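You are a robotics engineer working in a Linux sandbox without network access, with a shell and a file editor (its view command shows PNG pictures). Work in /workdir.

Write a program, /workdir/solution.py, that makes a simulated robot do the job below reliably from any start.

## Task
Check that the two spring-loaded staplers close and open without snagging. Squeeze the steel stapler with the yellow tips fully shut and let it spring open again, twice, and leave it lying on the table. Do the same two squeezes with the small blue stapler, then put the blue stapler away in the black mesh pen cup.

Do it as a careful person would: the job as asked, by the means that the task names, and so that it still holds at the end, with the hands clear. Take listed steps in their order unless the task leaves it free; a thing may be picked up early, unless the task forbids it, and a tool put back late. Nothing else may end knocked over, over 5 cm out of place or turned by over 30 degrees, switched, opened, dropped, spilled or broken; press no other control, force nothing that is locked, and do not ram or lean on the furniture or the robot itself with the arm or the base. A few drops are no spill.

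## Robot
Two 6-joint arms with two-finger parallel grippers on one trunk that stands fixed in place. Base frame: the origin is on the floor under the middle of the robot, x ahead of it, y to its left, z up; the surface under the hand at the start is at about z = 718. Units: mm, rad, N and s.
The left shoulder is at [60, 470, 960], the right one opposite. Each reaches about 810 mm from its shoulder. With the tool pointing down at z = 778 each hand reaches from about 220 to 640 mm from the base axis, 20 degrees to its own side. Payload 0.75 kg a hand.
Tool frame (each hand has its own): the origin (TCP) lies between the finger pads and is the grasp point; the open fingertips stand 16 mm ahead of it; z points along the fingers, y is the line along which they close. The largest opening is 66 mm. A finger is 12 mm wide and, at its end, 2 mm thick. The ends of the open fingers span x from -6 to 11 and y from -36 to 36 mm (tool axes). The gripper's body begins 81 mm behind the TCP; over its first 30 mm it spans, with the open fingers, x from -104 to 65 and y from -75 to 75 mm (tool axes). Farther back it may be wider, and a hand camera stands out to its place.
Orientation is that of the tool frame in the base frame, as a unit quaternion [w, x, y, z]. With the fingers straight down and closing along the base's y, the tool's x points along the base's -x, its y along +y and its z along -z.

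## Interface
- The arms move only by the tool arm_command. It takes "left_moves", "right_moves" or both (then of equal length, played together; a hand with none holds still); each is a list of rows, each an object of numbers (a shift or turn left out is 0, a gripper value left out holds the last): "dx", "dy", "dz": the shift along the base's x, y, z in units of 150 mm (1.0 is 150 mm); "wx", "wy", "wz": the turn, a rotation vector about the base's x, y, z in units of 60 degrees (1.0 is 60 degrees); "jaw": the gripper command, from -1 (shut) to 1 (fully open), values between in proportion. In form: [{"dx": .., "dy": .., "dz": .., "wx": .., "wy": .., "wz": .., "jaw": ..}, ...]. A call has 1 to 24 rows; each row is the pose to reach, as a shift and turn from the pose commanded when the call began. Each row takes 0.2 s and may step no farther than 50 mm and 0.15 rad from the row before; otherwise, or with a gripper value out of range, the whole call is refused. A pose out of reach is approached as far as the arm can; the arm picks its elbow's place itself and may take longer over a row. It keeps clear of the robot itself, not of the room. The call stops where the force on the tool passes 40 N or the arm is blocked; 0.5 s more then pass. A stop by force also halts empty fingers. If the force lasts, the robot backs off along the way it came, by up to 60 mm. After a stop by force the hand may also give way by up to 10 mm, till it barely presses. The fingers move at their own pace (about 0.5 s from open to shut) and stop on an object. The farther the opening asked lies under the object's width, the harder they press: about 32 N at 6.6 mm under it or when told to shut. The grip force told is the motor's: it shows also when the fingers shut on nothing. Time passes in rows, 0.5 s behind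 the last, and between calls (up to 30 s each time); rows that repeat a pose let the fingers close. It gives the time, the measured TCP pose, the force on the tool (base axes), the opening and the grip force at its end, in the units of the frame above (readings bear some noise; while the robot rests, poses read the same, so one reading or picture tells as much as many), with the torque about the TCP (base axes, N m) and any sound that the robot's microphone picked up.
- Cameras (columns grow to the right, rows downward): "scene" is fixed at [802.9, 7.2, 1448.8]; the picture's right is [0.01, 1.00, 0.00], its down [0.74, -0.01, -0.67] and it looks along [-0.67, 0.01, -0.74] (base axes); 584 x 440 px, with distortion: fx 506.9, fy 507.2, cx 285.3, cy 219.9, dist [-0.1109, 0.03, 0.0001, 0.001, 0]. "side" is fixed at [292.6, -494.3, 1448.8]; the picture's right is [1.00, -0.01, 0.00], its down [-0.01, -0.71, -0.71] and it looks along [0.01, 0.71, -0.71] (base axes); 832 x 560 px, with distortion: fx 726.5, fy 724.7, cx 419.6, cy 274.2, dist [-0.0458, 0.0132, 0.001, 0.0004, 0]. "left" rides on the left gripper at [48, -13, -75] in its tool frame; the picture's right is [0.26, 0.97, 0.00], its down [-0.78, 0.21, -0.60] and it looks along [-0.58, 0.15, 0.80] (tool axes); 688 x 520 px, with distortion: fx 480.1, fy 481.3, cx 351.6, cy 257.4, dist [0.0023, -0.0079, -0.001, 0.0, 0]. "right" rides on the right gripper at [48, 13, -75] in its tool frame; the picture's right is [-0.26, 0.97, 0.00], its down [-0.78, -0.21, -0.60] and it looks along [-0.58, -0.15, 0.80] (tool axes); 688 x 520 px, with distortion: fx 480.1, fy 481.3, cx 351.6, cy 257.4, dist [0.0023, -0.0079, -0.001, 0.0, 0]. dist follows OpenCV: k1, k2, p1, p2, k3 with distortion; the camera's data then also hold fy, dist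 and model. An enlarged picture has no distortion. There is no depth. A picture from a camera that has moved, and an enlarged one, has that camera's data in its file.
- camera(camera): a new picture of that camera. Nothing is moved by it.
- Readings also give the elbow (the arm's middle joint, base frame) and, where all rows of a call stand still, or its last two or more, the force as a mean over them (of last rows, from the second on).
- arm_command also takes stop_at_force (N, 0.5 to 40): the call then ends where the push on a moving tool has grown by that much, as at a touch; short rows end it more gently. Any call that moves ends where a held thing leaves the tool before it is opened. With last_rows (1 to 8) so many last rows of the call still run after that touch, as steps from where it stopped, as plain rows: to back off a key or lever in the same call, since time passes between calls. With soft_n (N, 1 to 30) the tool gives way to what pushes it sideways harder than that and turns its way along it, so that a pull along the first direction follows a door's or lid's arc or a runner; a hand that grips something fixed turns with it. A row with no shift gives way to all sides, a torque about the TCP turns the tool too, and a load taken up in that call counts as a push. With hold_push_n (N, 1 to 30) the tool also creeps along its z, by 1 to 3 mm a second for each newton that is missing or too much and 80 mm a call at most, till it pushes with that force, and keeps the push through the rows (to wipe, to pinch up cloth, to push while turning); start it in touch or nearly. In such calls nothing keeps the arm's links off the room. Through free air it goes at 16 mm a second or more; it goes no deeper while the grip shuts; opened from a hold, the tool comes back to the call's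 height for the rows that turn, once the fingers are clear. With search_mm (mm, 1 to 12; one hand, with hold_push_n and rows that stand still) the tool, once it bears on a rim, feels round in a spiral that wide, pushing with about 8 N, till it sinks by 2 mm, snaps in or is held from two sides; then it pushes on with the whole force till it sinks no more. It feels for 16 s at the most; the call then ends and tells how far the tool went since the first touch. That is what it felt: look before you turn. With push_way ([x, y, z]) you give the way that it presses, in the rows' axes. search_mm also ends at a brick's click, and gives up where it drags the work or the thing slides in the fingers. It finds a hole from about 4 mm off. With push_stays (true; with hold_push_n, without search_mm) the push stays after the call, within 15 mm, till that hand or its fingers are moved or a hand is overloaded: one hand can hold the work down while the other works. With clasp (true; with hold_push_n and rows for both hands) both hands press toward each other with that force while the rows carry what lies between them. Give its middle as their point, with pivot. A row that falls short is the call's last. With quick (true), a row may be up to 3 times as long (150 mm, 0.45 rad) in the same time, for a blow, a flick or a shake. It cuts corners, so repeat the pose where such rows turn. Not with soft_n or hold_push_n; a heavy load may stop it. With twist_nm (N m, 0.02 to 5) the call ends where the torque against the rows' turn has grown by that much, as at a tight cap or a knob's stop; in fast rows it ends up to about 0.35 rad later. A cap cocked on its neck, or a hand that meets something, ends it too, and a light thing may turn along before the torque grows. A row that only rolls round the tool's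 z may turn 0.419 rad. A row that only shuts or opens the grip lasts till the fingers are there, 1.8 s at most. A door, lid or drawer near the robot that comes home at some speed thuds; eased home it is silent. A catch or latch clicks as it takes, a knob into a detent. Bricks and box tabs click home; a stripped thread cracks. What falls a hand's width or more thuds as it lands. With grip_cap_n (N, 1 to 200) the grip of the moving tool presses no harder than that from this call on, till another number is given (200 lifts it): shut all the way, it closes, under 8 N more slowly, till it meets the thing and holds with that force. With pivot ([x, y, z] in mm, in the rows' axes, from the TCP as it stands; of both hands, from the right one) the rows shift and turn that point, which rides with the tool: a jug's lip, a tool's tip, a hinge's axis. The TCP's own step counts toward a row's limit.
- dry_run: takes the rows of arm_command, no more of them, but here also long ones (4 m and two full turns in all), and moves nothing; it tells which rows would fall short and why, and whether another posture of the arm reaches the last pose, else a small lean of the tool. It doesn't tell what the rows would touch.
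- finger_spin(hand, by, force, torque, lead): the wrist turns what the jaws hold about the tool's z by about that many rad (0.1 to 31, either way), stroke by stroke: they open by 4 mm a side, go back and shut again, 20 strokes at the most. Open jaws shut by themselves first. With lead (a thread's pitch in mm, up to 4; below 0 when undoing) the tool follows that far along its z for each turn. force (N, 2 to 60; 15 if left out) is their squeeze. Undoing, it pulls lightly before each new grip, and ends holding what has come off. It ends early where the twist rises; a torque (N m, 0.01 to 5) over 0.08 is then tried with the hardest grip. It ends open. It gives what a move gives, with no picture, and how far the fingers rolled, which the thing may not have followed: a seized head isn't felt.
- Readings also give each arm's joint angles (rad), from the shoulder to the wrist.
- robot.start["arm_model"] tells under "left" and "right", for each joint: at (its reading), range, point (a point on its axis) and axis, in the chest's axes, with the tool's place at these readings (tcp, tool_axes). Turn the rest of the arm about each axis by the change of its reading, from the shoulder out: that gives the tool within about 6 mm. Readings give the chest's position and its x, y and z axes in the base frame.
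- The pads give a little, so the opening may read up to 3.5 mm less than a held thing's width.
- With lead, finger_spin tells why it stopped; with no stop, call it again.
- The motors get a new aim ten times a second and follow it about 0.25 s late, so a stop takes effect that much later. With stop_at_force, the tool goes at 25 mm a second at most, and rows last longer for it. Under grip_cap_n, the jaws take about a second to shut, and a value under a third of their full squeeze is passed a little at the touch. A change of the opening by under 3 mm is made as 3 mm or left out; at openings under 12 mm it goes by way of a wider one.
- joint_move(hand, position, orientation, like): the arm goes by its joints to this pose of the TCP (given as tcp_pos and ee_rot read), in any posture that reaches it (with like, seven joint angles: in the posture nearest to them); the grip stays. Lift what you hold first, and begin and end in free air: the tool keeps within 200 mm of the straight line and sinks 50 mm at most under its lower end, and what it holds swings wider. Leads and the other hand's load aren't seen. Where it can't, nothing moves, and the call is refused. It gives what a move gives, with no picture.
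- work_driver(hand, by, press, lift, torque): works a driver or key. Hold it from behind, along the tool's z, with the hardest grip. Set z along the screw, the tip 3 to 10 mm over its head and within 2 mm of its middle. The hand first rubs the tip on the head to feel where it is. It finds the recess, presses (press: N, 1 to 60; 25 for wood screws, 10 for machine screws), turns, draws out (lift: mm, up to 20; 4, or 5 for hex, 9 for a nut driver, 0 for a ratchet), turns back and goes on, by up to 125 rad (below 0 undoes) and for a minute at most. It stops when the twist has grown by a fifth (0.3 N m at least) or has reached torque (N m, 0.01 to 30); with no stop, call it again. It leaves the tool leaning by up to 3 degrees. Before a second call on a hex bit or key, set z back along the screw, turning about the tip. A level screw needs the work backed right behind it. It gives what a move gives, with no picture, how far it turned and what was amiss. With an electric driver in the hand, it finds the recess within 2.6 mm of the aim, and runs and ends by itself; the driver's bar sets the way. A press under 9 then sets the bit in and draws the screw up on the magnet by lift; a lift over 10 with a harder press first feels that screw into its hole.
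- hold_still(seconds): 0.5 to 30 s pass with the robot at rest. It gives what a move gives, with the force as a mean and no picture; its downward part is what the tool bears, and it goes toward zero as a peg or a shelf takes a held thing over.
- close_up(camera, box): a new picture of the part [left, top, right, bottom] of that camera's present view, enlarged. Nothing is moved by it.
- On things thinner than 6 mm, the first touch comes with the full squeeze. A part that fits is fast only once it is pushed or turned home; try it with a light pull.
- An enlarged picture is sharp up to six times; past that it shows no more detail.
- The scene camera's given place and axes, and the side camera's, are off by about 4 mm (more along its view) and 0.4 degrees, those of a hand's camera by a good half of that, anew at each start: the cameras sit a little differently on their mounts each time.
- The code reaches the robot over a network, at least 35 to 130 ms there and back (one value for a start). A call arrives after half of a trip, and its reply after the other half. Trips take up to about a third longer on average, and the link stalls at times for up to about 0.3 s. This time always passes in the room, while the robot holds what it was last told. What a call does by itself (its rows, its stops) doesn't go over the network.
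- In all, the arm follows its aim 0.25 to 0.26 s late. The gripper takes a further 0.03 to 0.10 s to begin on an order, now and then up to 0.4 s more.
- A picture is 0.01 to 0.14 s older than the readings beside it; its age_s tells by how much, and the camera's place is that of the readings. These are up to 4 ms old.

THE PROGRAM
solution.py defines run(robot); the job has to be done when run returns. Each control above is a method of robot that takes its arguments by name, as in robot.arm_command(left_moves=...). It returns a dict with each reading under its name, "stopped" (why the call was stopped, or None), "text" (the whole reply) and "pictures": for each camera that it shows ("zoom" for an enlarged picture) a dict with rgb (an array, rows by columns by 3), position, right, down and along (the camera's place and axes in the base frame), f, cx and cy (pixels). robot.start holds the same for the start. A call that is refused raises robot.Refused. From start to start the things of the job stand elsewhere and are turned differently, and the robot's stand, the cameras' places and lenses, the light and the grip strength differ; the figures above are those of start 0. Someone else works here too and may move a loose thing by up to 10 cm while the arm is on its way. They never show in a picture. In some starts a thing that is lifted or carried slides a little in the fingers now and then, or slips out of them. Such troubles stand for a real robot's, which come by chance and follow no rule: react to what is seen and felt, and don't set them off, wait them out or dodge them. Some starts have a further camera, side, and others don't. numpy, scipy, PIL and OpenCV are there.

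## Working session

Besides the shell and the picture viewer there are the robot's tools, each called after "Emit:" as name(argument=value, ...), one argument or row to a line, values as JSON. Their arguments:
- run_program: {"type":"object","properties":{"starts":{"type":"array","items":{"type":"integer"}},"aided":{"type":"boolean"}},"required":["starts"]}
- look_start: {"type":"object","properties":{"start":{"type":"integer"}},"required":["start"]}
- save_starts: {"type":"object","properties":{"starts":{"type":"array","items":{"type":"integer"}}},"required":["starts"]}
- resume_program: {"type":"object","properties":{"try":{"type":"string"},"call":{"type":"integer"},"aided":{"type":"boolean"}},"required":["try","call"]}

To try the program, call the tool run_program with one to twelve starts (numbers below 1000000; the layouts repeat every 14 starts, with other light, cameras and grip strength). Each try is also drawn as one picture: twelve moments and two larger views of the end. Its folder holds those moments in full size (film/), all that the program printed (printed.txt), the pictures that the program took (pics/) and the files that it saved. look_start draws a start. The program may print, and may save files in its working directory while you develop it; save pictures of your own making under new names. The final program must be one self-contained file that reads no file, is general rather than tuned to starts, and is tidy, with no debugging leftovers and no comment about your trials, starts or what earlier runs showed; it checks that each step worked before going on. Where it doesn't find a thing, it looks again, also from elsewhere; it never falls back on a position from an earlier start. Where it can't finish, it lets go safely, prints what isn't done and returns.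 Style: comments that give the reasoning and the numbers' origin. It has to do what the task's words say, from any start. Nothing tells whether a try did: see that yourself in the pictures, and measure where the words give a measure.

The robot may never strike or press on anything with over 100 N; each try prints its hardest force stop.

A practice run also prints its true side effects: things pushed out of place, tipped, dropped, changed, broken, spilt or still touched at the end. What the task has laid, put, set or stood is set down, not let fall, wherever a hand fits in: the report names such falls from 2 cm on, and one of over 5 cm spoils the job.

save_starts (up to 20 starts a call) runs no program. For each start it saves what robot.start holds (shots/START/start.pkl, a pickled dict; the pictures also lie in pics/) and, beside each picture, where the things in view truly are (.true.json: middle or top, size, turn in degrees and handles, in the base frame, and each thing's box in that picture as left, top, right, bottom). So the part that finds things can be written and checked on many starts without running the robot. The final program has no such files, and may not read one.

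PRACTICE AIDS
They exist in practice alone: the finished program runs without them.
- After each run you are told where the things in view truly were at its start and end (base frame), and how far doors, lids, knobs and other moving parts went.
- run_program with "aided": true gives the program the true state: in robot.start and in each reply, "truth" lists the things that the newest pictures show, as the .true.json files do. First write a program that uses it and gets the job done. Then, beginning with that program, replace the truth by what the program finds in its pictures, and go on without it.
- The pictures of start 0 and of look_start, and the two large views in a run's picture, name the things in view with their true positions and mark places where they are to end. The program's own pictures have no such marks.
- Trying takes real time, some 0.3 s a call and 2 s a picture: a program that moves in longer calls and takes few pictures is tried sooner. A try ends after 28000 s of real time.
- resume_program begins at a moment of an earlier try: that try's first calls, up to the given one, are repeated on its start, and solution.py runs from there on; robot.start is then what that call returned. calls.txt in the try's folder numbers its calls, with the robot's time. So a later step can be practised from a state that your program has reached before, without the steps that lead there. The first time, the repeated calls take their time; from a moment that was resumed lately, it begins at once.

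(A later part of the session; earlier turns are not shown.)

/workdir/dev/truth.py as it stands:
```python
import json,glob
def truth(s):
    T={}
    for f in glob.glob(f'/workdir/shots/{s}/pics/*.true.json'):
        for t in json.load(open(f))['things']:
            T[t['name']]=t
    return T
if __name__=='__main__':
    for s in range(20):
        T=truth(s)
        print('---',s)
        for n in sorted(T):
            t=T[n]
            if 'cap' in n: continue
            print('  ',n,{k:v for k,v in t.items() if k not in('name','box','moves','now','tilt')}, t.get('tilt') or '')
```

View /tmp/m.png

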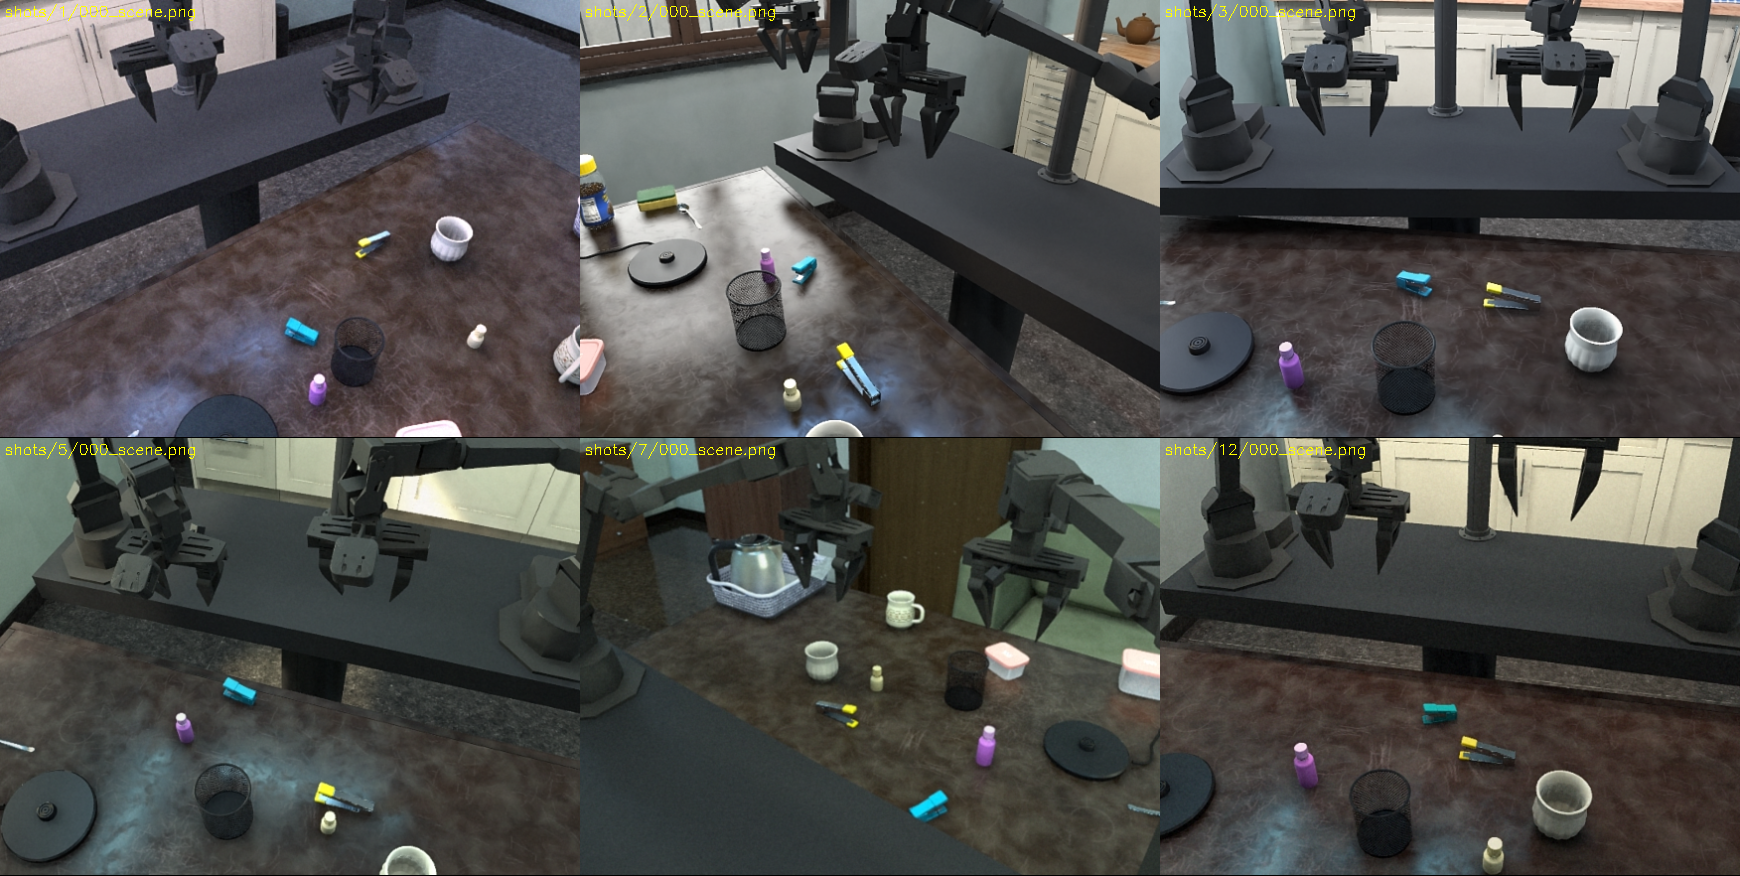

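```bash
cd /workdir && grep -h 'PRESSED\|PLAN press' runs/018_start*/log.txt | cut -c1-150 | sed 's/  */ /g'; grep -A26 'PLAN press' runs/018_start11/log.txt | cut -c1-130 | sed 's/  */ /g'| tail -27
```

```text
 53 PLAN press left cost 0 tilt 0 D 517 gap 70 [0. 1. 2.2]
 100 PRESSED steel True n 20 push 30 Fz 28 Fmax 30 h 0.1 [ 0.8 0.9 0.5 0.1 -0. ] off [1.7 1.7] thud ang 13.0 tilt 0
 128 PRESSED steel True n 22 push 33 Fz 30 Fmax 32 h -0.1 [ 0.2 0.6 0.5 -0. 0. ] off [2.2 1. ] thud ang 13.0 tilt 0
 137 PLAN press right cost 5 tilt 12 D 528 gap 36 [0. 0.8 1.6]
 176 PRESSED blue True n 21 push 27 Fz 32 Fmax 33 h -1.2 [0.6 0.5 0.2 0.1 0.1] off [5.1 0.3] thud ang 13.0 tilt 1
 202 PRESSED blue True n 18 push 23 Fz 26 Fmax 27 h -0.8 [ 0.3 0.9 0.4 0.1 -0. ] off [5. 0.8] thud ang 13.0 tilt 1
 55 PLAN press left cost 0 tilt 0 D 500 gap 71 [-0. 1. 2.2]
 102 PRESSED steel True n 21 push 32 Fz 30 Fmax 30 h 0.4 [ 1. 1.4 0.7 -0. 0. ] off [2.1 1.4] thud ang 13.0 tilt 0
 131 PRESSED steel True n 21 push 32 Fz 34 Fmax 34 h 0.3 [ 1.1 1.2 0.5 0.2 -0. ] off [3.4 3.5] thud ang 13.0 tilt 0
 140 PLAN press right cost 14 tilt 18 D 548 gap 29 [-0. 0.8 -1.8]
 184 PRESSED blue True n 25 push 30 Fz 32 Fmax 34 h 1.3 [0.4 0.6 0.4 0.2 0.1] off [7.2 2.8] thud ang 13.0 tilt 0
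 214 PRESSED blue True n 22 push 25 Fz 28 Fmax 28 h 1.2 [1.1 1.5 0.5 0. 0. ] off [7. 5.2] thud ang 13.0 tilt 1
 52 PLAN press left cost 3 tilt 6 D 507 gap 17 [-0. 0.9 -0.3]
 96 PRESSED steel True n 20 push 25 Fz 31 Fmax 32 h -0.0 [1.8 1.6 0.9 0.1 0.1] off [3.8 6.1] thud ang 13.0 tilt 4
 123 PRESSED steel True n 21 push 29 Fz 31 Fmax 31 h 0.3 [ 1.2 1.3 0.2 -0. -0. ] off [4.9 5.7] thud ang 13.0 tilt 4
 132 PLAN press right cost 24 tilt 15 D 433 gap 12 [ 0.3 1. -2. ]
 159 PRESSED blue True n 12 push 24 Fz 34 Fmax 35 h 1.2 [ 1.4 1. 1.1 0.1 -0. ] off [1.8 0.4] thud ang 13.0 tilt 0
 178 PRESSED blue True n 13 push 26 Fz 37 Fmax 38 h 1.0 [1.7 1.5 0.7 0. 0.1] off [2.1 0.7] thud ang 13.0 tilt 0
 54 PLAN press left cost 0 tilt 0 D 489 gap 74 [-0. 0.9 2.4]
 97 PRESSED steel True n 18 push 30 Fz 35 Fmax 35 h 2.6 [1.3 0.9 2.2 0.1 0.2] off [2.2 2.2] thud ang 13.0 tilt 0
 124 PRESSED steel True n 21 push 37 Fz 38 Fmax 38 h 2.6 [ 0.9 0.4 0. 0.3 -0.1] off [1.5 5. ] thud ang 13.0 tilt 0
 132 PLAN press left cost 14 tilt 18 D 550 gap 40 [-0. 0.8 -2.9]
 170 PRESSED blue True n 23 push 26 Fz 29 Fmax 29 h 1.5 [0.7 0.5 0.4 0.2 0.1] off [1. 7.8] thud ang 13.0 tilt 1
 201 PRESSED blue True n 23 push 27 Fz 27 Fmax 32 h 1.7 [0.6 0.5 0.9 0.2 0. ] off [1.3 9. ] thud ang 13.0 tilt 3
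 263 PLAN press left cost 12 tilt 18 D 542 gap 41 [-0. 0.8 -2.9]
 54 PLAN press left cost 6 tilt 12 D 537 gap 54 [-0.1 0.8 2.4]
 105 PRESSED steel True n 27 push 31 Fz 30 Fmax 35 h -1.1 [ 0.1 0.7 0.6 0.3 -0. ] off [3.3 6.9] - ang 13.0 tilt 7
 138 PRESSED steel True n 27 push 31 Fz 32 Fmax 32 h -1.6 [0.5 0.3 0.7 0.4 0.1] off [4.3 7.3] - ang 13.0 tilt 7
 149 PLAN press right cost 0 tilt 0 D 420 gap 18 [-0.1 0.8 -1.3]
 211 PLAN press right cost 18 tilt 6 D 488 gap 6 [-0.2 0.9 -0.8]
 241 PRESSED blue True n 20 push 35 Fz 34 Fmax 35 h 0.6 [0.8 0.7 0.8 0.1 0. ] off [4. 1.9] thud ang 13.0 tilt 0
 266 PRESSED blue True n 20 push 35 Fz 34 Fmax 35 h 0.7 [ 1. 0.3 0.6 -0. 0.1] off [4.8 1.8] - ang 13.0 tilt 0
 51 PLAN press left cost 5 tilt 6 D 533 gap 16 [0.1 1. 2. ]
 96 PRESSED steel True n 23 push 29 Fz 30 Fmax 30 h -1.6 [0.9 0.9 0.7 0. 0. ] off [2.6 3.7] thud ang 13.0 tilt 3
 125 PRESSED steel True n 24 push 30 Fz 31 Fmax 31 h -2.0 [0.9 1.4 0.3 0.1 0.1] off [2.1 4.8] thud ang 13.0 tilt 4
 134 PLAN press right cost 0 tilt 0 D 491 gap 31 [-0. 1. -0.1]
 161 PRESSED blue True n 17 push 30 Fz 33 Fmax 38 h 0.7 [0.7 1.2 0.4 0. 0.1] off [0.7 1.5] thud ang 13.0 tilt 0
 182 PRESSED blue True n 16 push 26 Fz 34 Fmax 38 h 0.7 [0.8 0.8 1.5 0.4 0.1] off [1.4 2. ] thud ang 13.0 tilt 0
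 52 PLAN press left cost 0 tilt 0 D 515 gap 65 [0. 1. 2.3]
 98 PRESSED steel True n 21 push 31 Fz 34 Fmax 36 h -0.8 [0.8 0.6 1.1 0.2 0.1] off [2.6 1.7] - ang 13.0 tilt 0
 125 PRESSED steel True n 21 push 30 Fz 33 Fmax 33 h -0.9 [ 0.7 1.1 1.1 0.1 -0. ] off [2.3 2. ] - ang 13.0 tilt 0
 134 PLAN press right cost 3 tilt 6 D 536 gap 77 [0. 0.9 2.4]
 174 PRESSED blue True n 20 push 30 Fz 32 Fmax 32 h -0.3 [ 0.8 1. 0.1 -0. 0. ] off [3.7 4. ] thud ang 13.0 tilt 1
 198 PRESSED blue True n 19 push 26 Fz 30 Fmax 30 h -0.2 [ 0.6 0.8 -0. 0. -0. ] off [1.9 4.4] thud ang 13.0 tilt 2
 52 PLAN press left cost 0 tilt 0 D 506 gap 48 [0. 0.9 2.3]
 98 PRESSED steel True n 19 push 27 Fz 35 Fmax 38 h -1.6 [1.2 0.3 2.1 0.6 0.1] off [3.8 4.6] - ang 13.0 tilt 0
 123 PRESSED steel True n 21 push 30 Fz 33 Fmax 36 h -1.9 [0.9 1.1 1.1 0.1 0.1] off [3.2 2.1] thud ang 13.0 tilt 0
 132 PLAN press left cost 0 tilt 0 D 457 gap 46 [0. 0.8 1.1]
 156 PRESSED blue True n 15 push 28 Fz 32 Fmax 33 h -0.4 [1. 0.8 0.7 0.2 0. ] off [3.4 2.2] thud ang 13.0 tilt 0
 177 PRESSED blue True n 16 push 31 Fz 34 Fmax 36 h -1.0 [ 0.4 0.5 0.9 0.2 -0. ] off [0.9 1.4] thud ang 13.0 tilt 1
 132 PLAN press right cost 24 tilt 15 D 433 gap 12 [ 0.3 1. -2. ]
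 140 recheck 0.93 [ 0.2 -0. -0. ] [ 0.1 13.3] (164, 133, 0.27) [-2. 0.6 0.1]
 147 recheck 0.94 [ 0.8 -0.3 -0.3] [-0.2 12. ] [0. 0. 0.]
 150 push 0.0 h 13.8 sank 3.0 [ 0.5 -0.4] [1.7 2.5 5.5] -0.0 0 [238.0, -105.0]
 151 push 0.0 h 12.6 sank 1.2 [1. 0.1] [-0.2 -1.4 10.5] -0.0 0 [238.0, -105.0]
 152 push 4.2 h 11.7 sank 0.9 [ 1.1 -0.2] [ 1. 2.6 11.4] 0.8 0 [238.0, -105.0]
 153 push 7.2 h 10.3 sank 1.4 [1.6 0.1] [-1. 2.6 14.6] 2.5 0 [238.0, -105.0]
 154 push 8.5 h 8.2 sank 2.1 [ 1.8 -0. ] [-0.5 2.4 16.3] 4.8 0 [238.0, -105.0]
 155 push 8.7 h 6.5 sank 1.7 [ 1.4 -0.1] [-0.2 3.3 18.6] 6.8 0 [238.0, -105.0]
 155 push 10.8 h 4.7 sank 1.8 [ 1.5 -0.2] [-1.5 0.8 20.4] 9.0 0 [238.0, -105.0]
 156 push 12.1 h 3.4 sank 1.4 [1.3 0. ] [-0.6 2.1 21.6] 10.6 0 [238.0, -105.0]
 157 push 14.6 h 2.4 sank 1.0 [1.1 0.1] [-2.1 3.7 22.5] 11.8 0 [238.0, -105.0]
 158 !! right ['heard: thud'] [-4.4 -1. 24.6] 432 [ 209.4 -111. 739. ] 0.0
 158 push 17.5 h 1.3 sank 1.1 [ 0.9 -0.2] [-4.4 -1. 24.6] 13.0 0 [238.0, -105.0]
 159 push 19.7 h 1.2 sank 0.1 [ 0.4 -0.2] [-1. 7. 30.6] 13.0 0 [238.0, -105.0]
 159 push 24.4 h 1.2 sank -0.0 [ 0.6 -0.1] [-5.1 0.7 34.5] 13.0 0 [238.0, -105.0]
 159 PRESSED blue True n 12 push 24 Fz 34 Fmax 35 h 1.2 [ 1.4 1. 1.1 0.1 -0. ] off [1.8 0.4] thud ang 13.0 tilt 0
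 164 recheck 0.94 [ 0.8 0.1 -0.2] [-0.1 10.8] [0. 0. 0.]
 168 push 0.0 h 15.9 sank 2.6 [ 1.2 -0.7] [-0.2 0.8 5.6] -0.0 0 [238.0, -105.0]
 169 push 1.1 h 12.7 sank 3.2 [ 2.1 -0. ] [1.9 2.5 6.4] -0.0 0 [238.0, -105.0]
 170 push 0.3 h 12.6 sank 0.1 [ 1.8 -0.1] [ 0.5 -1.2 10.7] -0.0 0 [238.0, -105.0]
 171 push 7.3 h 11.5 sank 1.1 [ 1.8 -0.3] [-1.6 2.3 13.1] 1.4 0 [238.0, -105.0]
 172 push 8.3 h 9.8 sank 1.7 [ 2. -0.2] [-1.7 2.5 15.1] 3.1 0 [239.0, -105.0]
 172 push 9.1 h 7.7 sank 2.1 [ 2. -0.2] [-2.1 3.7 17.8] 5.7 0 [239.0, -104.0]
 173 push 9.8 h 5.7 sank 2.0 [ 1.7 -0. ] [-3.2 1.3 17.5] 8.0 0 [239.0, -104.0]
 174 push 11.0 h 5.0 sank 0.7 [ 1.3 -0. ] [-1.8 2.4 20.4] 8.9 0 [239.0, -104.0]
 175 push 15.3 h 3.3 sank 1.7 [1.8 0. ] [-4. 1.1 21.9] 10.5 0 [239.0, -104.0]
```

```bash
cd /workdir && grep -A31 'PLAN press' runs/018_start2/log.txt | cut -c1-130 | sed 's/  */ /g'| head -32;  grep -A28 '132 PLAN press' runs/018_start13/log.txt | cut -c1-130 | sed 's/  */ /g'; grep -h 'stapler True' runs/018_start{2,13}/log.txt | cut -c1-70
```

```text
 54 PLAN press left cost 6 tilt 12 D 537 gap 54 [-0.1 0.8 2.4]
 74 recheck 0.93 [-0.3 0.4 -1.4] [-0.1 10.2] (203, 184, 0.19) [-0.3 0.3 -0.3]
 81 recheck 0.82 [-0.9 0.3 2.4] [ 0. 13.7] [0. 0. 0.]
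 84 push 0.0 h 21.4 sank 3.2 [ 0.7 -1.5] [ 3.8 -5.2 5. ] -0.0 0 [442.0, 63.0]
 84 push 0.0 h 18.1 sank 3.3 [ 0.3 -1.5] [ 3.6 -4.8 5.2] -0.0 0 [442.0, 63.0]
 85 push 0.0 h 17.3 sank 0.9 [-0.2 -1.3] [ 0. -1.8 8.3] -0.0 0 [442.0, 63.0]
 86 push 2.1 h 16.9 sank 0.4 [ 0.5 -1. ] [ 7.9 -8.1 8.3] 0.1 0 [442.0, 63.0]
 87 push 3.8 h 16.9 sank 0.0 [ 0.5 -1. ] [ 7.9 -8.7 8.6] 0.1 0 [442.0, 63.0]
 88 push 5.7 h 16.8 sank 0.1 [ 0.5 -1. ] [ 6.2 -7.2 8.6] 0.1 0 [442.0, 63.0]
 88 push 7.4 h 15.4 sank 1.4 [-0.3 -2. ] [ 6.6 -7.3 9.6] 0.7 1 [442.0, 63.0]
 89 push 7.5 h 14.0 sank 1.4 [-1.1 -2.2] [-0.3 0.6 11.7] 1.8 1 [442.0, 63.0]
 90 push 8.4 h 12.4 sank 1.6 [-1.1 -3.1] [-3.5 4.3 12.5] 3.0 2 [442.0, 63.0]
 91 push 9.1 h 11.3 sank 1.1 [-1.2 -2.6] [ 7.5 -6.6 13.3] 3.8 1 [442.0, 63.0]
 92 push 10.4 h 10.4 sank 0.9 [-1.3 -2.9] [ 3. -3. 13.8] 4.3 1 [442.0, 63.0]
 92 push 11.8 h 8.7 sank 1.7 [-1. -4.2] [-2.2 1.9 14.7] 5.7 4 [442.0, 63.0]
 93 push 12.0 h 7.7 sank 1.0 [-1.3 -4.9] [-8. 7.6 18.6] 6.6 5 [441.0, 63.0]
 94 push 13.5 h 6.8 sank 0.9 [-1.1 -4.8] [ 3. -3.8 17.3] 7.1 5 [441.0, 63.0]
 95 push 14.8 h 6.3 sank 0.5 [-1.2 -5. ] [ 0.7 0.9 17.9] 7.5 5 [441.0, 63.0]
 96 push 16.4 h 5.3 sank 1.0 [-1.5 -5.9] [-9. 8.6 18.3] 8.4 7 [441.0, 63.0]
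 96 push 17.3 h 4.8 sank 0.5 [-2. -6.1] [-2.7 1.8 20.9] 8.7 7 [441.0, 63.0]
 97 push 19.0 h 4.0 sank 0.9 [-1.6 -6. ] [ 4.9 -6. 21.2] 9.3 7 [441.0, 63.0]
 98 push 19.9 h 3.2 sank 0.7 [-2.3 -6.4] [-5. 4.7 22.9] 9.9 7 [441.0, 63.0]
 99 push 21.3 h 2.7 sank 0.6 [-2.5 -6.8] [-7. 7.5 22.9] 10.3 7 [441.0, 63.0]
 100 push 22.8 h 1.7 sank 0.9 [-2.7 -6.7] [ 7.1 -8.5 23.6] 10.9 7 [441.0, 63.0]
 100 push 23.8 h 0.6 sank 1.1 [-3. -6.8] [-10.3 11.5 25.8] 11.8 7 [441.0, 63.0]
 101 push 24.7 h 0.5 sank 0.1 [-3.3 -6.8] [ 2.2 -2.9 26.6] 11.8 7 [441.0, 63.0]
 102 push 26.9 h -0.2 sank 0.7 [-3. -6.9] [ 3. -4.4 27.2] 12.3 7 [441.0, 63.0]
 103 push 27.8 h -0.8 sank 0.6 [-3.1 -6.8] [ 9.1 -11.2 28.2] 12.8 7 [441.0, 63.0]
 104 push 29.3 h -1.1 sank 0.3 [-3.2 -6.7] [ 6.6 -8.6 29.2] 13.0 7 [441.0, 63.0]
 105 push 30.9 h -1.1 sank 0.0 [-3.2 -6.7] [ 11.6 -12.1 30.2] 13.0 7 [441.0, 63.0]
 105 PRESSED steel True n 27 push 31 Fz 30 Fmax 35 h -1.1 [ 0.1 0.7 0.6 0.3 -0. ] off [3.3 6.9] - ang 13.0 tilt 7
 113 recheck 0.84 [ 0.5 -0.4 -1.3] [ 0.1 12.5] [0. 0. 0.]
 132 PLAN press left cost 14 tilt 18 D 550 gap 40 [-0. 0.8 -2.9]
 144 recheck 0.95 [-0.2 0. 0.7] [ 0.2 16.9] (232, 201, 0.18) [-0.6 1.1 -0. ]
 150 recheck 0.87 [ 0.2 -1.1 0. ] [-0. 16.9] [0. 0. 0.]
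 152 push 0.0 h 13.9 sank 3.0 [0.4 0.4] [ 0.8 -1.5 4.7] -0.0 0 [486.0, 36.0]
 153 push 0.0 h 12.6 sank 1.3 [0.5 0. ] [ 2. -1.4 6.3] -0.0 1 [486.0, 36.0]
 154 push 1.7 h 12.5 sank 0.1 [ 0.7 -0.4] [ 2.7 -3.9 7.8] -0.0 1 [486.0, 36.0]
 155 push 3.6 h 12.1 sank 0.4 [0.4 1.5] [-6. 5. 7.9] 0.4 1 [486.0, 36.0]
 156 push 4.7 h 12.0 sank 0.1 [0.4 1.6] [-2.2 0.4 10. ] 0.3 1 [486.0, 36.0]
 156 push 6.2 h 12.0 sank 0.0 [0.3 1.7] [ 0.8 -0.8 10. ] 0.3 0 [486.0, 36.0]
 157 push 7.7 h 11.1 sank 0.9 [0.5 2. ] [ 3.1 -3.4 9.6] 1.1 0 [486.0, 37.0]
 158 push 8.3 h 10.2 sank 0.9 [0.5 2.9] [ 4.2 -4.3 13.3] 2.2 1 [486.0, 37.0]
 159 push 9.3 h 8.4 sank 1.8 [0.4 3.8] [-11.4 11.1 13.4] 4.2 1 [485.0, 37.0]
 160 push 9.5 h 7.3 sank 1.1 [-0. 3.8] [-11.2 11. 15.7] 5.8 0 [485.0, 37.0]
 160 push 10.7 h 6.8 sank 0.5 [0.1 3.6] [ 7.9 -7.6 15.8] 6.6 0 [485.0, 37.0]
 161 push 12.2 h 6.7 sank 0.1 [0.1 3.7] [-1. -0.5 14.9] 6.8 0 [485.0, 37.0]
 162 push 13.8 h 6.4 sank 0.3 [0.3 4. ] [-3.4 2.1 17.1] 7.2 0 [485.0, 37.0]
 163 push 15.0 h 5.9 sank 0.5 [0.2 4.7] [ 1.2 -1.1 16.8] 7.7 1 [485.0, 38.0]
 164 push 16.1 h 5.2 sank 0.7 [-0.1 5. ] [-2.3 1.4 17.4] 8.5 1 [484.0, 38.0]
 165 push 17.1 h 4.8 sank 0.4 [-0.3 5.1] [ 0.4 -1.1 20.8] 9.2 1 [484.0, 38.0]
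 166 push 18.5 h 3.9 sank 0.9 [-0.1 6.2] [-9.6 9.1 20.7] 10.2 1 [484.0, 39.0]
 166 push 19.3 h 3.4 sank 0.5 [-0.6 6.5] [ 1.1 -2.1 21.9] 10.7 1 [483.0, 39.0]
 167 push 20.6 h 2.7 sank 0.7 [-0.7 6.8] [-5.4 5.1 23.2] 11.6 1 [483.0, 39.0]
 168 push 21.7 h 2.2 sank 0.5 [-1. 7.1] [ 2.6 -2.3 24.3] 12.2 1 [483.0, 40.0]
 169 !! left ['heard: thud'] [ 8.8 -8.2 24.2] 548 [501.6 50.9 738.9] 0.0
 169 push 22.9 h 1.8 sank 0.4 [-0.9 7.6] [ 8.8 -8.2 24.2] 12.9 0 [482.0, 40.0]
 170 push 24.2 h 1.6 sank 0.2 [-0.9 7.6] [ 6.5 -6.7 27.7] 13.0 0 [482.0, 40.0]
 170 push 25.7 h 1.5 sank 0.1 [-0.9 7.8] [ 1.4 -0.9 29.1] 13.0 0 [482.0, 40.0]
 170 PRESSED blue True n 23 push 26 Fz 29 Fmax 29 h 1.5 [0.7 0.5 0.4 0.2 0.1] off [1. 7.8] thud ang 13.0 tilt 1
 178 recheck 0.86 [-1.1 0.7 0. ] [ 0.2 16.5] [0. 0. 0.]
  54 steel stapler True [440.8  67.7 717.9] [264.1  12.1] 1.101 0 (9, 
  54 blue stapler True [ 354.2 -204.4  717.9] [28.2 13.8] 1.038 0 (6, 
 211 steel stapler True [442.4  65.5 717.9] [264.3  12.1] 1.099 0 (9, 
 211 blue stapler True [ 412.5 -146.5  717.9] [28.4 13.4] 1.056 0 (7, 
 366 steel stapler True [442.5  65.4 717.9] [264.2  12.1] 1.099 0 (9, 
 366 blue stapler True [ 509.6 -116.3  717.9] [-12.7  19.7] 1.06 0 (10
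  54 steel stapler True [403.9 155.6 712.9] [267.2  12.3] 1.035 0 (8, 
  54 blue stapler True [487.   39.  712.9] [34.3 13.2] 1.011 0 (11, [(
 263 steel stapler True [403.9 157.3 712.9] [267.7  12.6] 1.032 0 (7, 
 263 blue stapler True [482.4  44.9 712.9] [35.1 13.3] 1.011 0 (11, [(
 402 steel stapler True [404.  157.2 712.9] [267.4  12.7] 1.03 0 (8, [
 402 blue stapler True [474.8  43.  712.9] [35.9 13.3] 1.012 0 (10, [(
 506 steel stapler True [403.5 157.1 712.9] [268.2  12.7] 1.029 0 (7, 
```

Emit:
save_starts(
  starts=[1000,1001,1002,1003,1004,1005,1006,1007,1008,1009,1010,1011,1012,1013,1014,1015,1016,1017,1018,1019],
)

```text
shots/1000: start.pkl, pics/000_scene.true.json, pics/000_right.true.json, pics/000_left.true.json, pics/000_side.true.json
shots/1001: start.pkl, pics/000_scene.true.json, pics/000_right.true.json, pics/000_left.true.json, pics/000_side.true.json
shots/1002: start.pkl, pics/000_scene.true.json, pics/000_right.true.json, pics/000_left.true.json, pics/000_side.true.json
shots/1003: start.pkl, pics/000_scene.true.json, pics/000_right.true.json, pics/000_left.true.json, pics/000_side.true.json
shots/1004: start.pkl, pics/000_scene.true.json, pics/000_right.true.json, pics/000_left.true.json, pics/000_side.true.json
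shots/1005: start.pkl, pics/000_scene.true.json, pics/000_right.true.json, pics/000_left.true.json, pics/000_side.true.json
shots/1006: start.pkl, pics/000_scene.true.json, pics/000_right.true.json, pics/000_left.true.json, pics/000_side.true.json
shots/1007: start.pkl, pics/000_scene.true.json, pics/000_right.true.json, pics/000_left.true.json, pics/000_side.true.json
shots/1008: start.pkl, pics/000_scene.true.json, pics/000_right.true.json, pics/000_left.true.json, pics/000_side.true.json
shots/1009: start.pkl, pics/000_scene.true.json, pics/000_right.true.json, pics/000_left.true.json, pics/000_side.true.json
shots/1010: start.pkl, pics/000_scene.true.json, pics/000_right.true.json, pics/000_left.true.json, pics/000_side.true.json
shots/1011: start.pkl, pics/000_scene.true.json, pics/000_right.true.json, pics/000_left.true.json, pics/000_side.true.json
shots/1012: start.pkl, pics/000_scene.true.json, pics/000_right.true.json, pics/000_left.true.json, pics/000_side.true.json
shots/1013: start.pkl, pics/000_scene.true.json, pics/000_right.true.json, pics/000_left.true.json, pics/000_side.true.json
shots/1014: start.pkl, pics/000_scene.true.json, pics/000_right.true.json, pics/000_left.true.json, pics/000_side.true.json
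shots/1015: start.pkl, pics/000_scene.true.json, pics/000_right.true.json, pics/000_left.true.json, pics/000_side.true.json
shots/1016: start.pkl, pics/000_scene.true.json, pics/000_right.true.json, pics/000_left.true.json, pics/000_side.true.json
shots/1017: start.pkl, pics/000_scene.true.json, pics/000_right.true.json, pics/000_left.true.json, pics/000_side.true.json
shots/1018: start.pkl, pics/000_scene.true.json, pics/000_right.true.json, pics/000_left.true.json, pics/000_side.true.json
shots/1019: start.pkl, pics/000_scene.true.json, pics/000_right.true.json, pics/000_left.true.json, pics/000_side.true.json
```

Emit:
save_starts(
  starts=[1020,1021,1022,1023,1024,1025,1026,1027,1028,1029,1030,1031,1032,1033,1034,1035,1036,1037,1038,1039],
)

```text
shots/1020: start.pkl, pics/000_scene.true.json, pics/000_right.true.json, pics/000_left.true.json, pics/000_side.true.json
shots/1021: start.pkl, pics/000_scene.true.json, pics/000_right.true.json, pics/000_left.true.json, pics/000_side.true.json
shots/1022: start.pkl, pics/000_scene.true.json, pics/000_right.true.json, pics/000_left.true.json, pics/000_side.true.json
shots/1023: start.pkl, pics/000_scene.true.json, pics/000_right.true.json, pics/000_left.true.json, pics/000_side.true.json
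shots/1024: start.pkl, pics/000_scene.true.json, pics/000_right.true.json, pics/000_left.true.json, pics/000_side.true.json
shots/1025: start.pkl, pics/000_scene.true.json, pics/000_right.true.json, pics/000_left.true.json, pics/000_side.true.json
shots/1026: start.pkl, pics/000_scene.true.json, pics/000_right.true.json, pics/000_left.true.json, pics/000_side.true.json
shots/1027: start.pkl, pics/000_scene.true.json, pics/000_right.true.json, pics/000_left.true.json, pics/000_side.true.json
shots/1028: start.pkl, pics/000_scene.true.json, pics/000_right.true.json, pics/000_left.true.json, pics/000_side.true.json
shots/1029: start.pkl, pics/000_scene.true.json, pics/000_right.true.json, pics/000_left.true.json, pics/000_side.true.json
shots/1030: start.pkl, pics/000_scene.true.json, pics/000_right.true.json, pics/000_left.true.json, pics/000_side.true.json
shots/1031: start.pkl, pics/000_scene.true.json, pics/000_right.true.json, pics/000_left.true.json, pics/000_side.true.json
shots/1032: start.pkl, pics/000_scene.true.json, pics/000_right.true.json, pics/000_left.true.json, pics/000_side.true.json
shots/1033: start.pkl, pics/000_scene.true.json, pics/000_right.true.json, pics/000_left.true.json, pics/000_side.true.json
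shots/1034: start.pkl, pics/000_scene.true.json, pics/000_right.true.json, pics/000_left.true.json, pics/000_side.true.json
shots/1035: start.pkl, pics/000_scene.true.json, pics/000_right.true.json, pics/000_left.true.json, pics/000_side.true.json
shots/1036: start.pkl, pics/000_scene.true.json, pics/000_right.true.json, pics/000_left.true.json, pics/000_side.true.json
shots/1037: start.pkl, pics/000_scene.true.json, pics/000_right.true.json, pics/000_left.true.json, pics/000_side.true.json
shots/1038: start.pkl, pics/000_scene.true.json, pics/000_right.true.json, pics/000_left.true.json, pics/000_side.true.json
shots/1039: start.pkl, pics/000_scene.true.json, pics/000_right.true.json, pics/000_left.true.json, pics/000_side.true.json
```

Emit:
save_starts(
  starts=[1040,1041,1042,1043,1044,1045,1046,1047,1048,1049,1050,1051,1052,1053,1054,1055,1056,1057,1058,1059],
)

```text
shots/1040: start.pkl, pics/000_scene.true.json, pics/000_right.true.json, pics/000_left.true.json, pics/000_side.true.json
shots/1041: start.pkl, pics/000_scene.true.json, pics/000_right.true.json, pics/000_left.true.json, pics/000_side.true.json
shots/1042: start.pkl, pics/000_scene.true.json, pics/000_right.true.json, pics/000_left.true.json, pics/000_side.true.json
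shots/1043: start.pkl, pics/000_scene.true.json, pics/000_right.true.json, pics/000_left.true.json, pics/000_side.true.json
shots/1044: start.pkl, pics/000_scene.true.json, pics/000_right.true.json, pics/000_left.true.json, pics/000_side.true.json
shots/1045: start.pkl, pics/000_scene.true.json, pics/000_right.true.json, pics/000_left.true.json, pics/000_side.true.json
shots/1046: start.pkl, pics/000_scene.true.json, pics/000_right.true.json, pics/000_left.true.json, pics/000_side.true.json
shots/1047: start.pkl, pics/000_scene.true.json, pics/000_right.true.json, pics/000_left.true.json, pics/000_side.true.json
shots/1048: start.pkl, pics/000_scene.true.json, pics/000_right.true.json, pics/000_left.true.json, pics/000_side.true.json
shots/1049: start.pkl, pics/000_scene.true.json, pics/000_right.true.json, pics/000_left.true.json, pics/000_side.true.json
shots/1050: start.pkl, pics/000_scene.true.json, pics/000_right.true.json, pics/000_left.true.json, pics/000_side.true.json
shots/1051: start.pkl, pics/000_scene.true.json, pics/000_right.true.json, pics/000_left.true.json, pics/000_side.true.json
shots/1052: start.pkl, pics/000_scene.true.json, pics/000_right.true.json, pics/000_left.true.json, pics/000_side.true.json
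shots/1053: start.pkl, pics/000_scene.true.json, pics/000_right.true.json, pics/000_left.true.json, pics/000_side.true.json
shots/1054: start.pkl, pics/000_scene.true.json, pics/000_right.true.json, pics/000_left.true.json, pics/000_side.true.json
shots/1055: start.pkl, pics/000_scene.true.json, pics/000_right.true.json, pics/000_left.true.json, pics/000_side.true.json
shots/1056: start.pkl, pics/000_scene.true.json, pics/000_right.true.json, pics/000_left.true.json, pics/000_side.true.json
shots/1057: start.pkl, pics/000_scene.true.json, pics/000_right.true.json, pics/000_left.true.json, pics/000_side.true.json
shots/1058: start.pkl, pics/000_scene.true.json, pics/000_right.true.json, pics/000_left.true.json, pics/000_side.true.json
shots/1059: start.pkl, pics/000_scene.true.json, pics/000_right.true.json, pics/000_left.true.json, pics/000_side.true.json
```

```bash
cd /workdir && cat > /tmp/a.py <<'E'
import sys;sys.path.insert(0,'dev')
from truth import truth
import numpy as np
np.set_printoptions(precision=0,suppress=True,linewidth=200)
S=list(range(20))+list(range(1000,1060))
for k in range(14):
    print(k,end=' ')
    for n in ('steel stapler','small blue stapler','black mesh pen cup'):
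        A=np.array([[*t['centre'][:2],t['yaw'],t['size'][0],t.get('tilt',0),t['foot_top_z'][0]] for s in S if s%14==k for t in [truth(s).get(n)] if t])
        print(len(A),A.mean(0)[:3],np.ptp(A,axis=0)[:3],A[:,3].min(),A[:,3].max(),A[:,4].max(),end=' | ')
    print(A[:,5].min(),A[:,5].max())
print({t['now'] for s in S for n,t in truth(s).items() if n.endswith('stapler arm')})
print({n for s in S for n in truth(s)})
E
python3 /tmp/a.py | sed 's/  */ /g; s/\.0//g; s/\. / /g'
```

```text
0 6 [371 120 -84.] [0 0 0.] 92 92 0 | 6 [346 -30 -55.] [0 0 0.] 61 61 0 | 6 [ 460 -48 -163.] [0 0 0.] 80 80 0 | 718 718
1 6 [431 138 -85.] [0 1 0.] 88 88 0 | 6 [ 533 -109 -146.] [0 0 0.] 58 58 0 | 6 [629 -66 15.] [0 0 0.] 77 77 0 | 712 712
2 6 [442 63 -97.] [0 0 0.] 98 98 0 | 6 [ 353 -209 26.] [0 0 0.] 64 64 0 | 6 [ 501 -122 100.] [0 0 0.] 85 85 0 | 716 716
3 6 [372 118 -96.] [0 0 0.] 93 93 0 | 6 [330 -47 61.] [0 0 0.] 61 61 0 | 6 [546 -45 -64.] [0 0 0.] 81 81 0 | 724 724
4 6 [478 141 -94.] [0 0 0.] 92 92 0 | 6 [306 -53 157.] [0 0 0.] 61 61 0 | 6 [570 25 -74.] [0 0 0.] 80 80 0 | 722 722
5 6 [444 147 -91.] [0 0 0.] 97 97 0 | 6 [280 -93 -97.] [0 0 0.] 64 64 0 | 6 [515 -34 -37.] [0 0 0.] 85 85 0 | 724 724
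6 6 [439 157 -86.] [0 0 0.] 89 89 0 | 6 [460 -95 -7.] [1 0 0.] 59 59 0 | 6 [ 604 47 -118.] [0 0 0.] 78 78 0 | 723 723
7 6 [382 115 -86.] [0 0 0.] 97 97 0 | 6 [ 275 -167 -26.] [0 0 0.] 64 64 0 | 6 [595 -69 131.] [0 0 0.] 84 84 0 | 724 724
8 6 [379 100 -91.] [1 0 0.] 92 92 0 | 6 [ 317 6 -164.] [0 0 0.] 61 61 0 | 6 [ 495 -154 -173.] [0 0 0.] 80 80 0 | 710 710
9 6 [378 100 -96.] [0 1 0.] 87 87 0 | 6 [288 91 -34.] [0 0 1.] 57 57 0 | 6 [512 -82 -17.] [0 0 0.] 76 76 0 | 724 724
10 5 [380 121 -87.] [0 0 0.] 95 95 0 | 5 [ 540 -132 47.] [0 0 0.] 63 63 0 | 5 [576 10 67.] [0 0 0.] 83 83 0 | 728 728
11 5 [414 119 -95.] [0 0 0.] 101 101 0 | 5 [ 238 -105 -169.] [0 0 0.] 67 67 0 | 5 [456 -17 -92.] [0 0 0.] 88 88 0 | 712 712
12 5 [384 113 -88.] [0 0 0.] 87 87 0 | 5 [308 20 -65.] [0 0 0.] 58 58 0 | 5 [549 -6 -85.] [0 0 0.] 76 76 0 | 718 718
13 5 [401 154 -90.] [0 0 0.] 93 93 0 | 5 [486 36 34.] [0 0 0.] 61 61 0 | 5 [641 -53 66.] [0 0 0.] 81 81 0 | 713 713
{-0}
{'table cutlery drawer', 'tiny off-white bottle cap', 'tiny off-white bottle', 'small purple bottle cap', 'table stationery drawer', 'small blue stapler arm', 'white fluted cup', 'kettle base', 'small pink-lidded box lid', 'lid', 'black mesh pen cup', 'teaspoon', 'small pink-lidded box', 'steel stapler', 'small purple bottle', 'steel stapler arm', 'small blue stapler'}
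```

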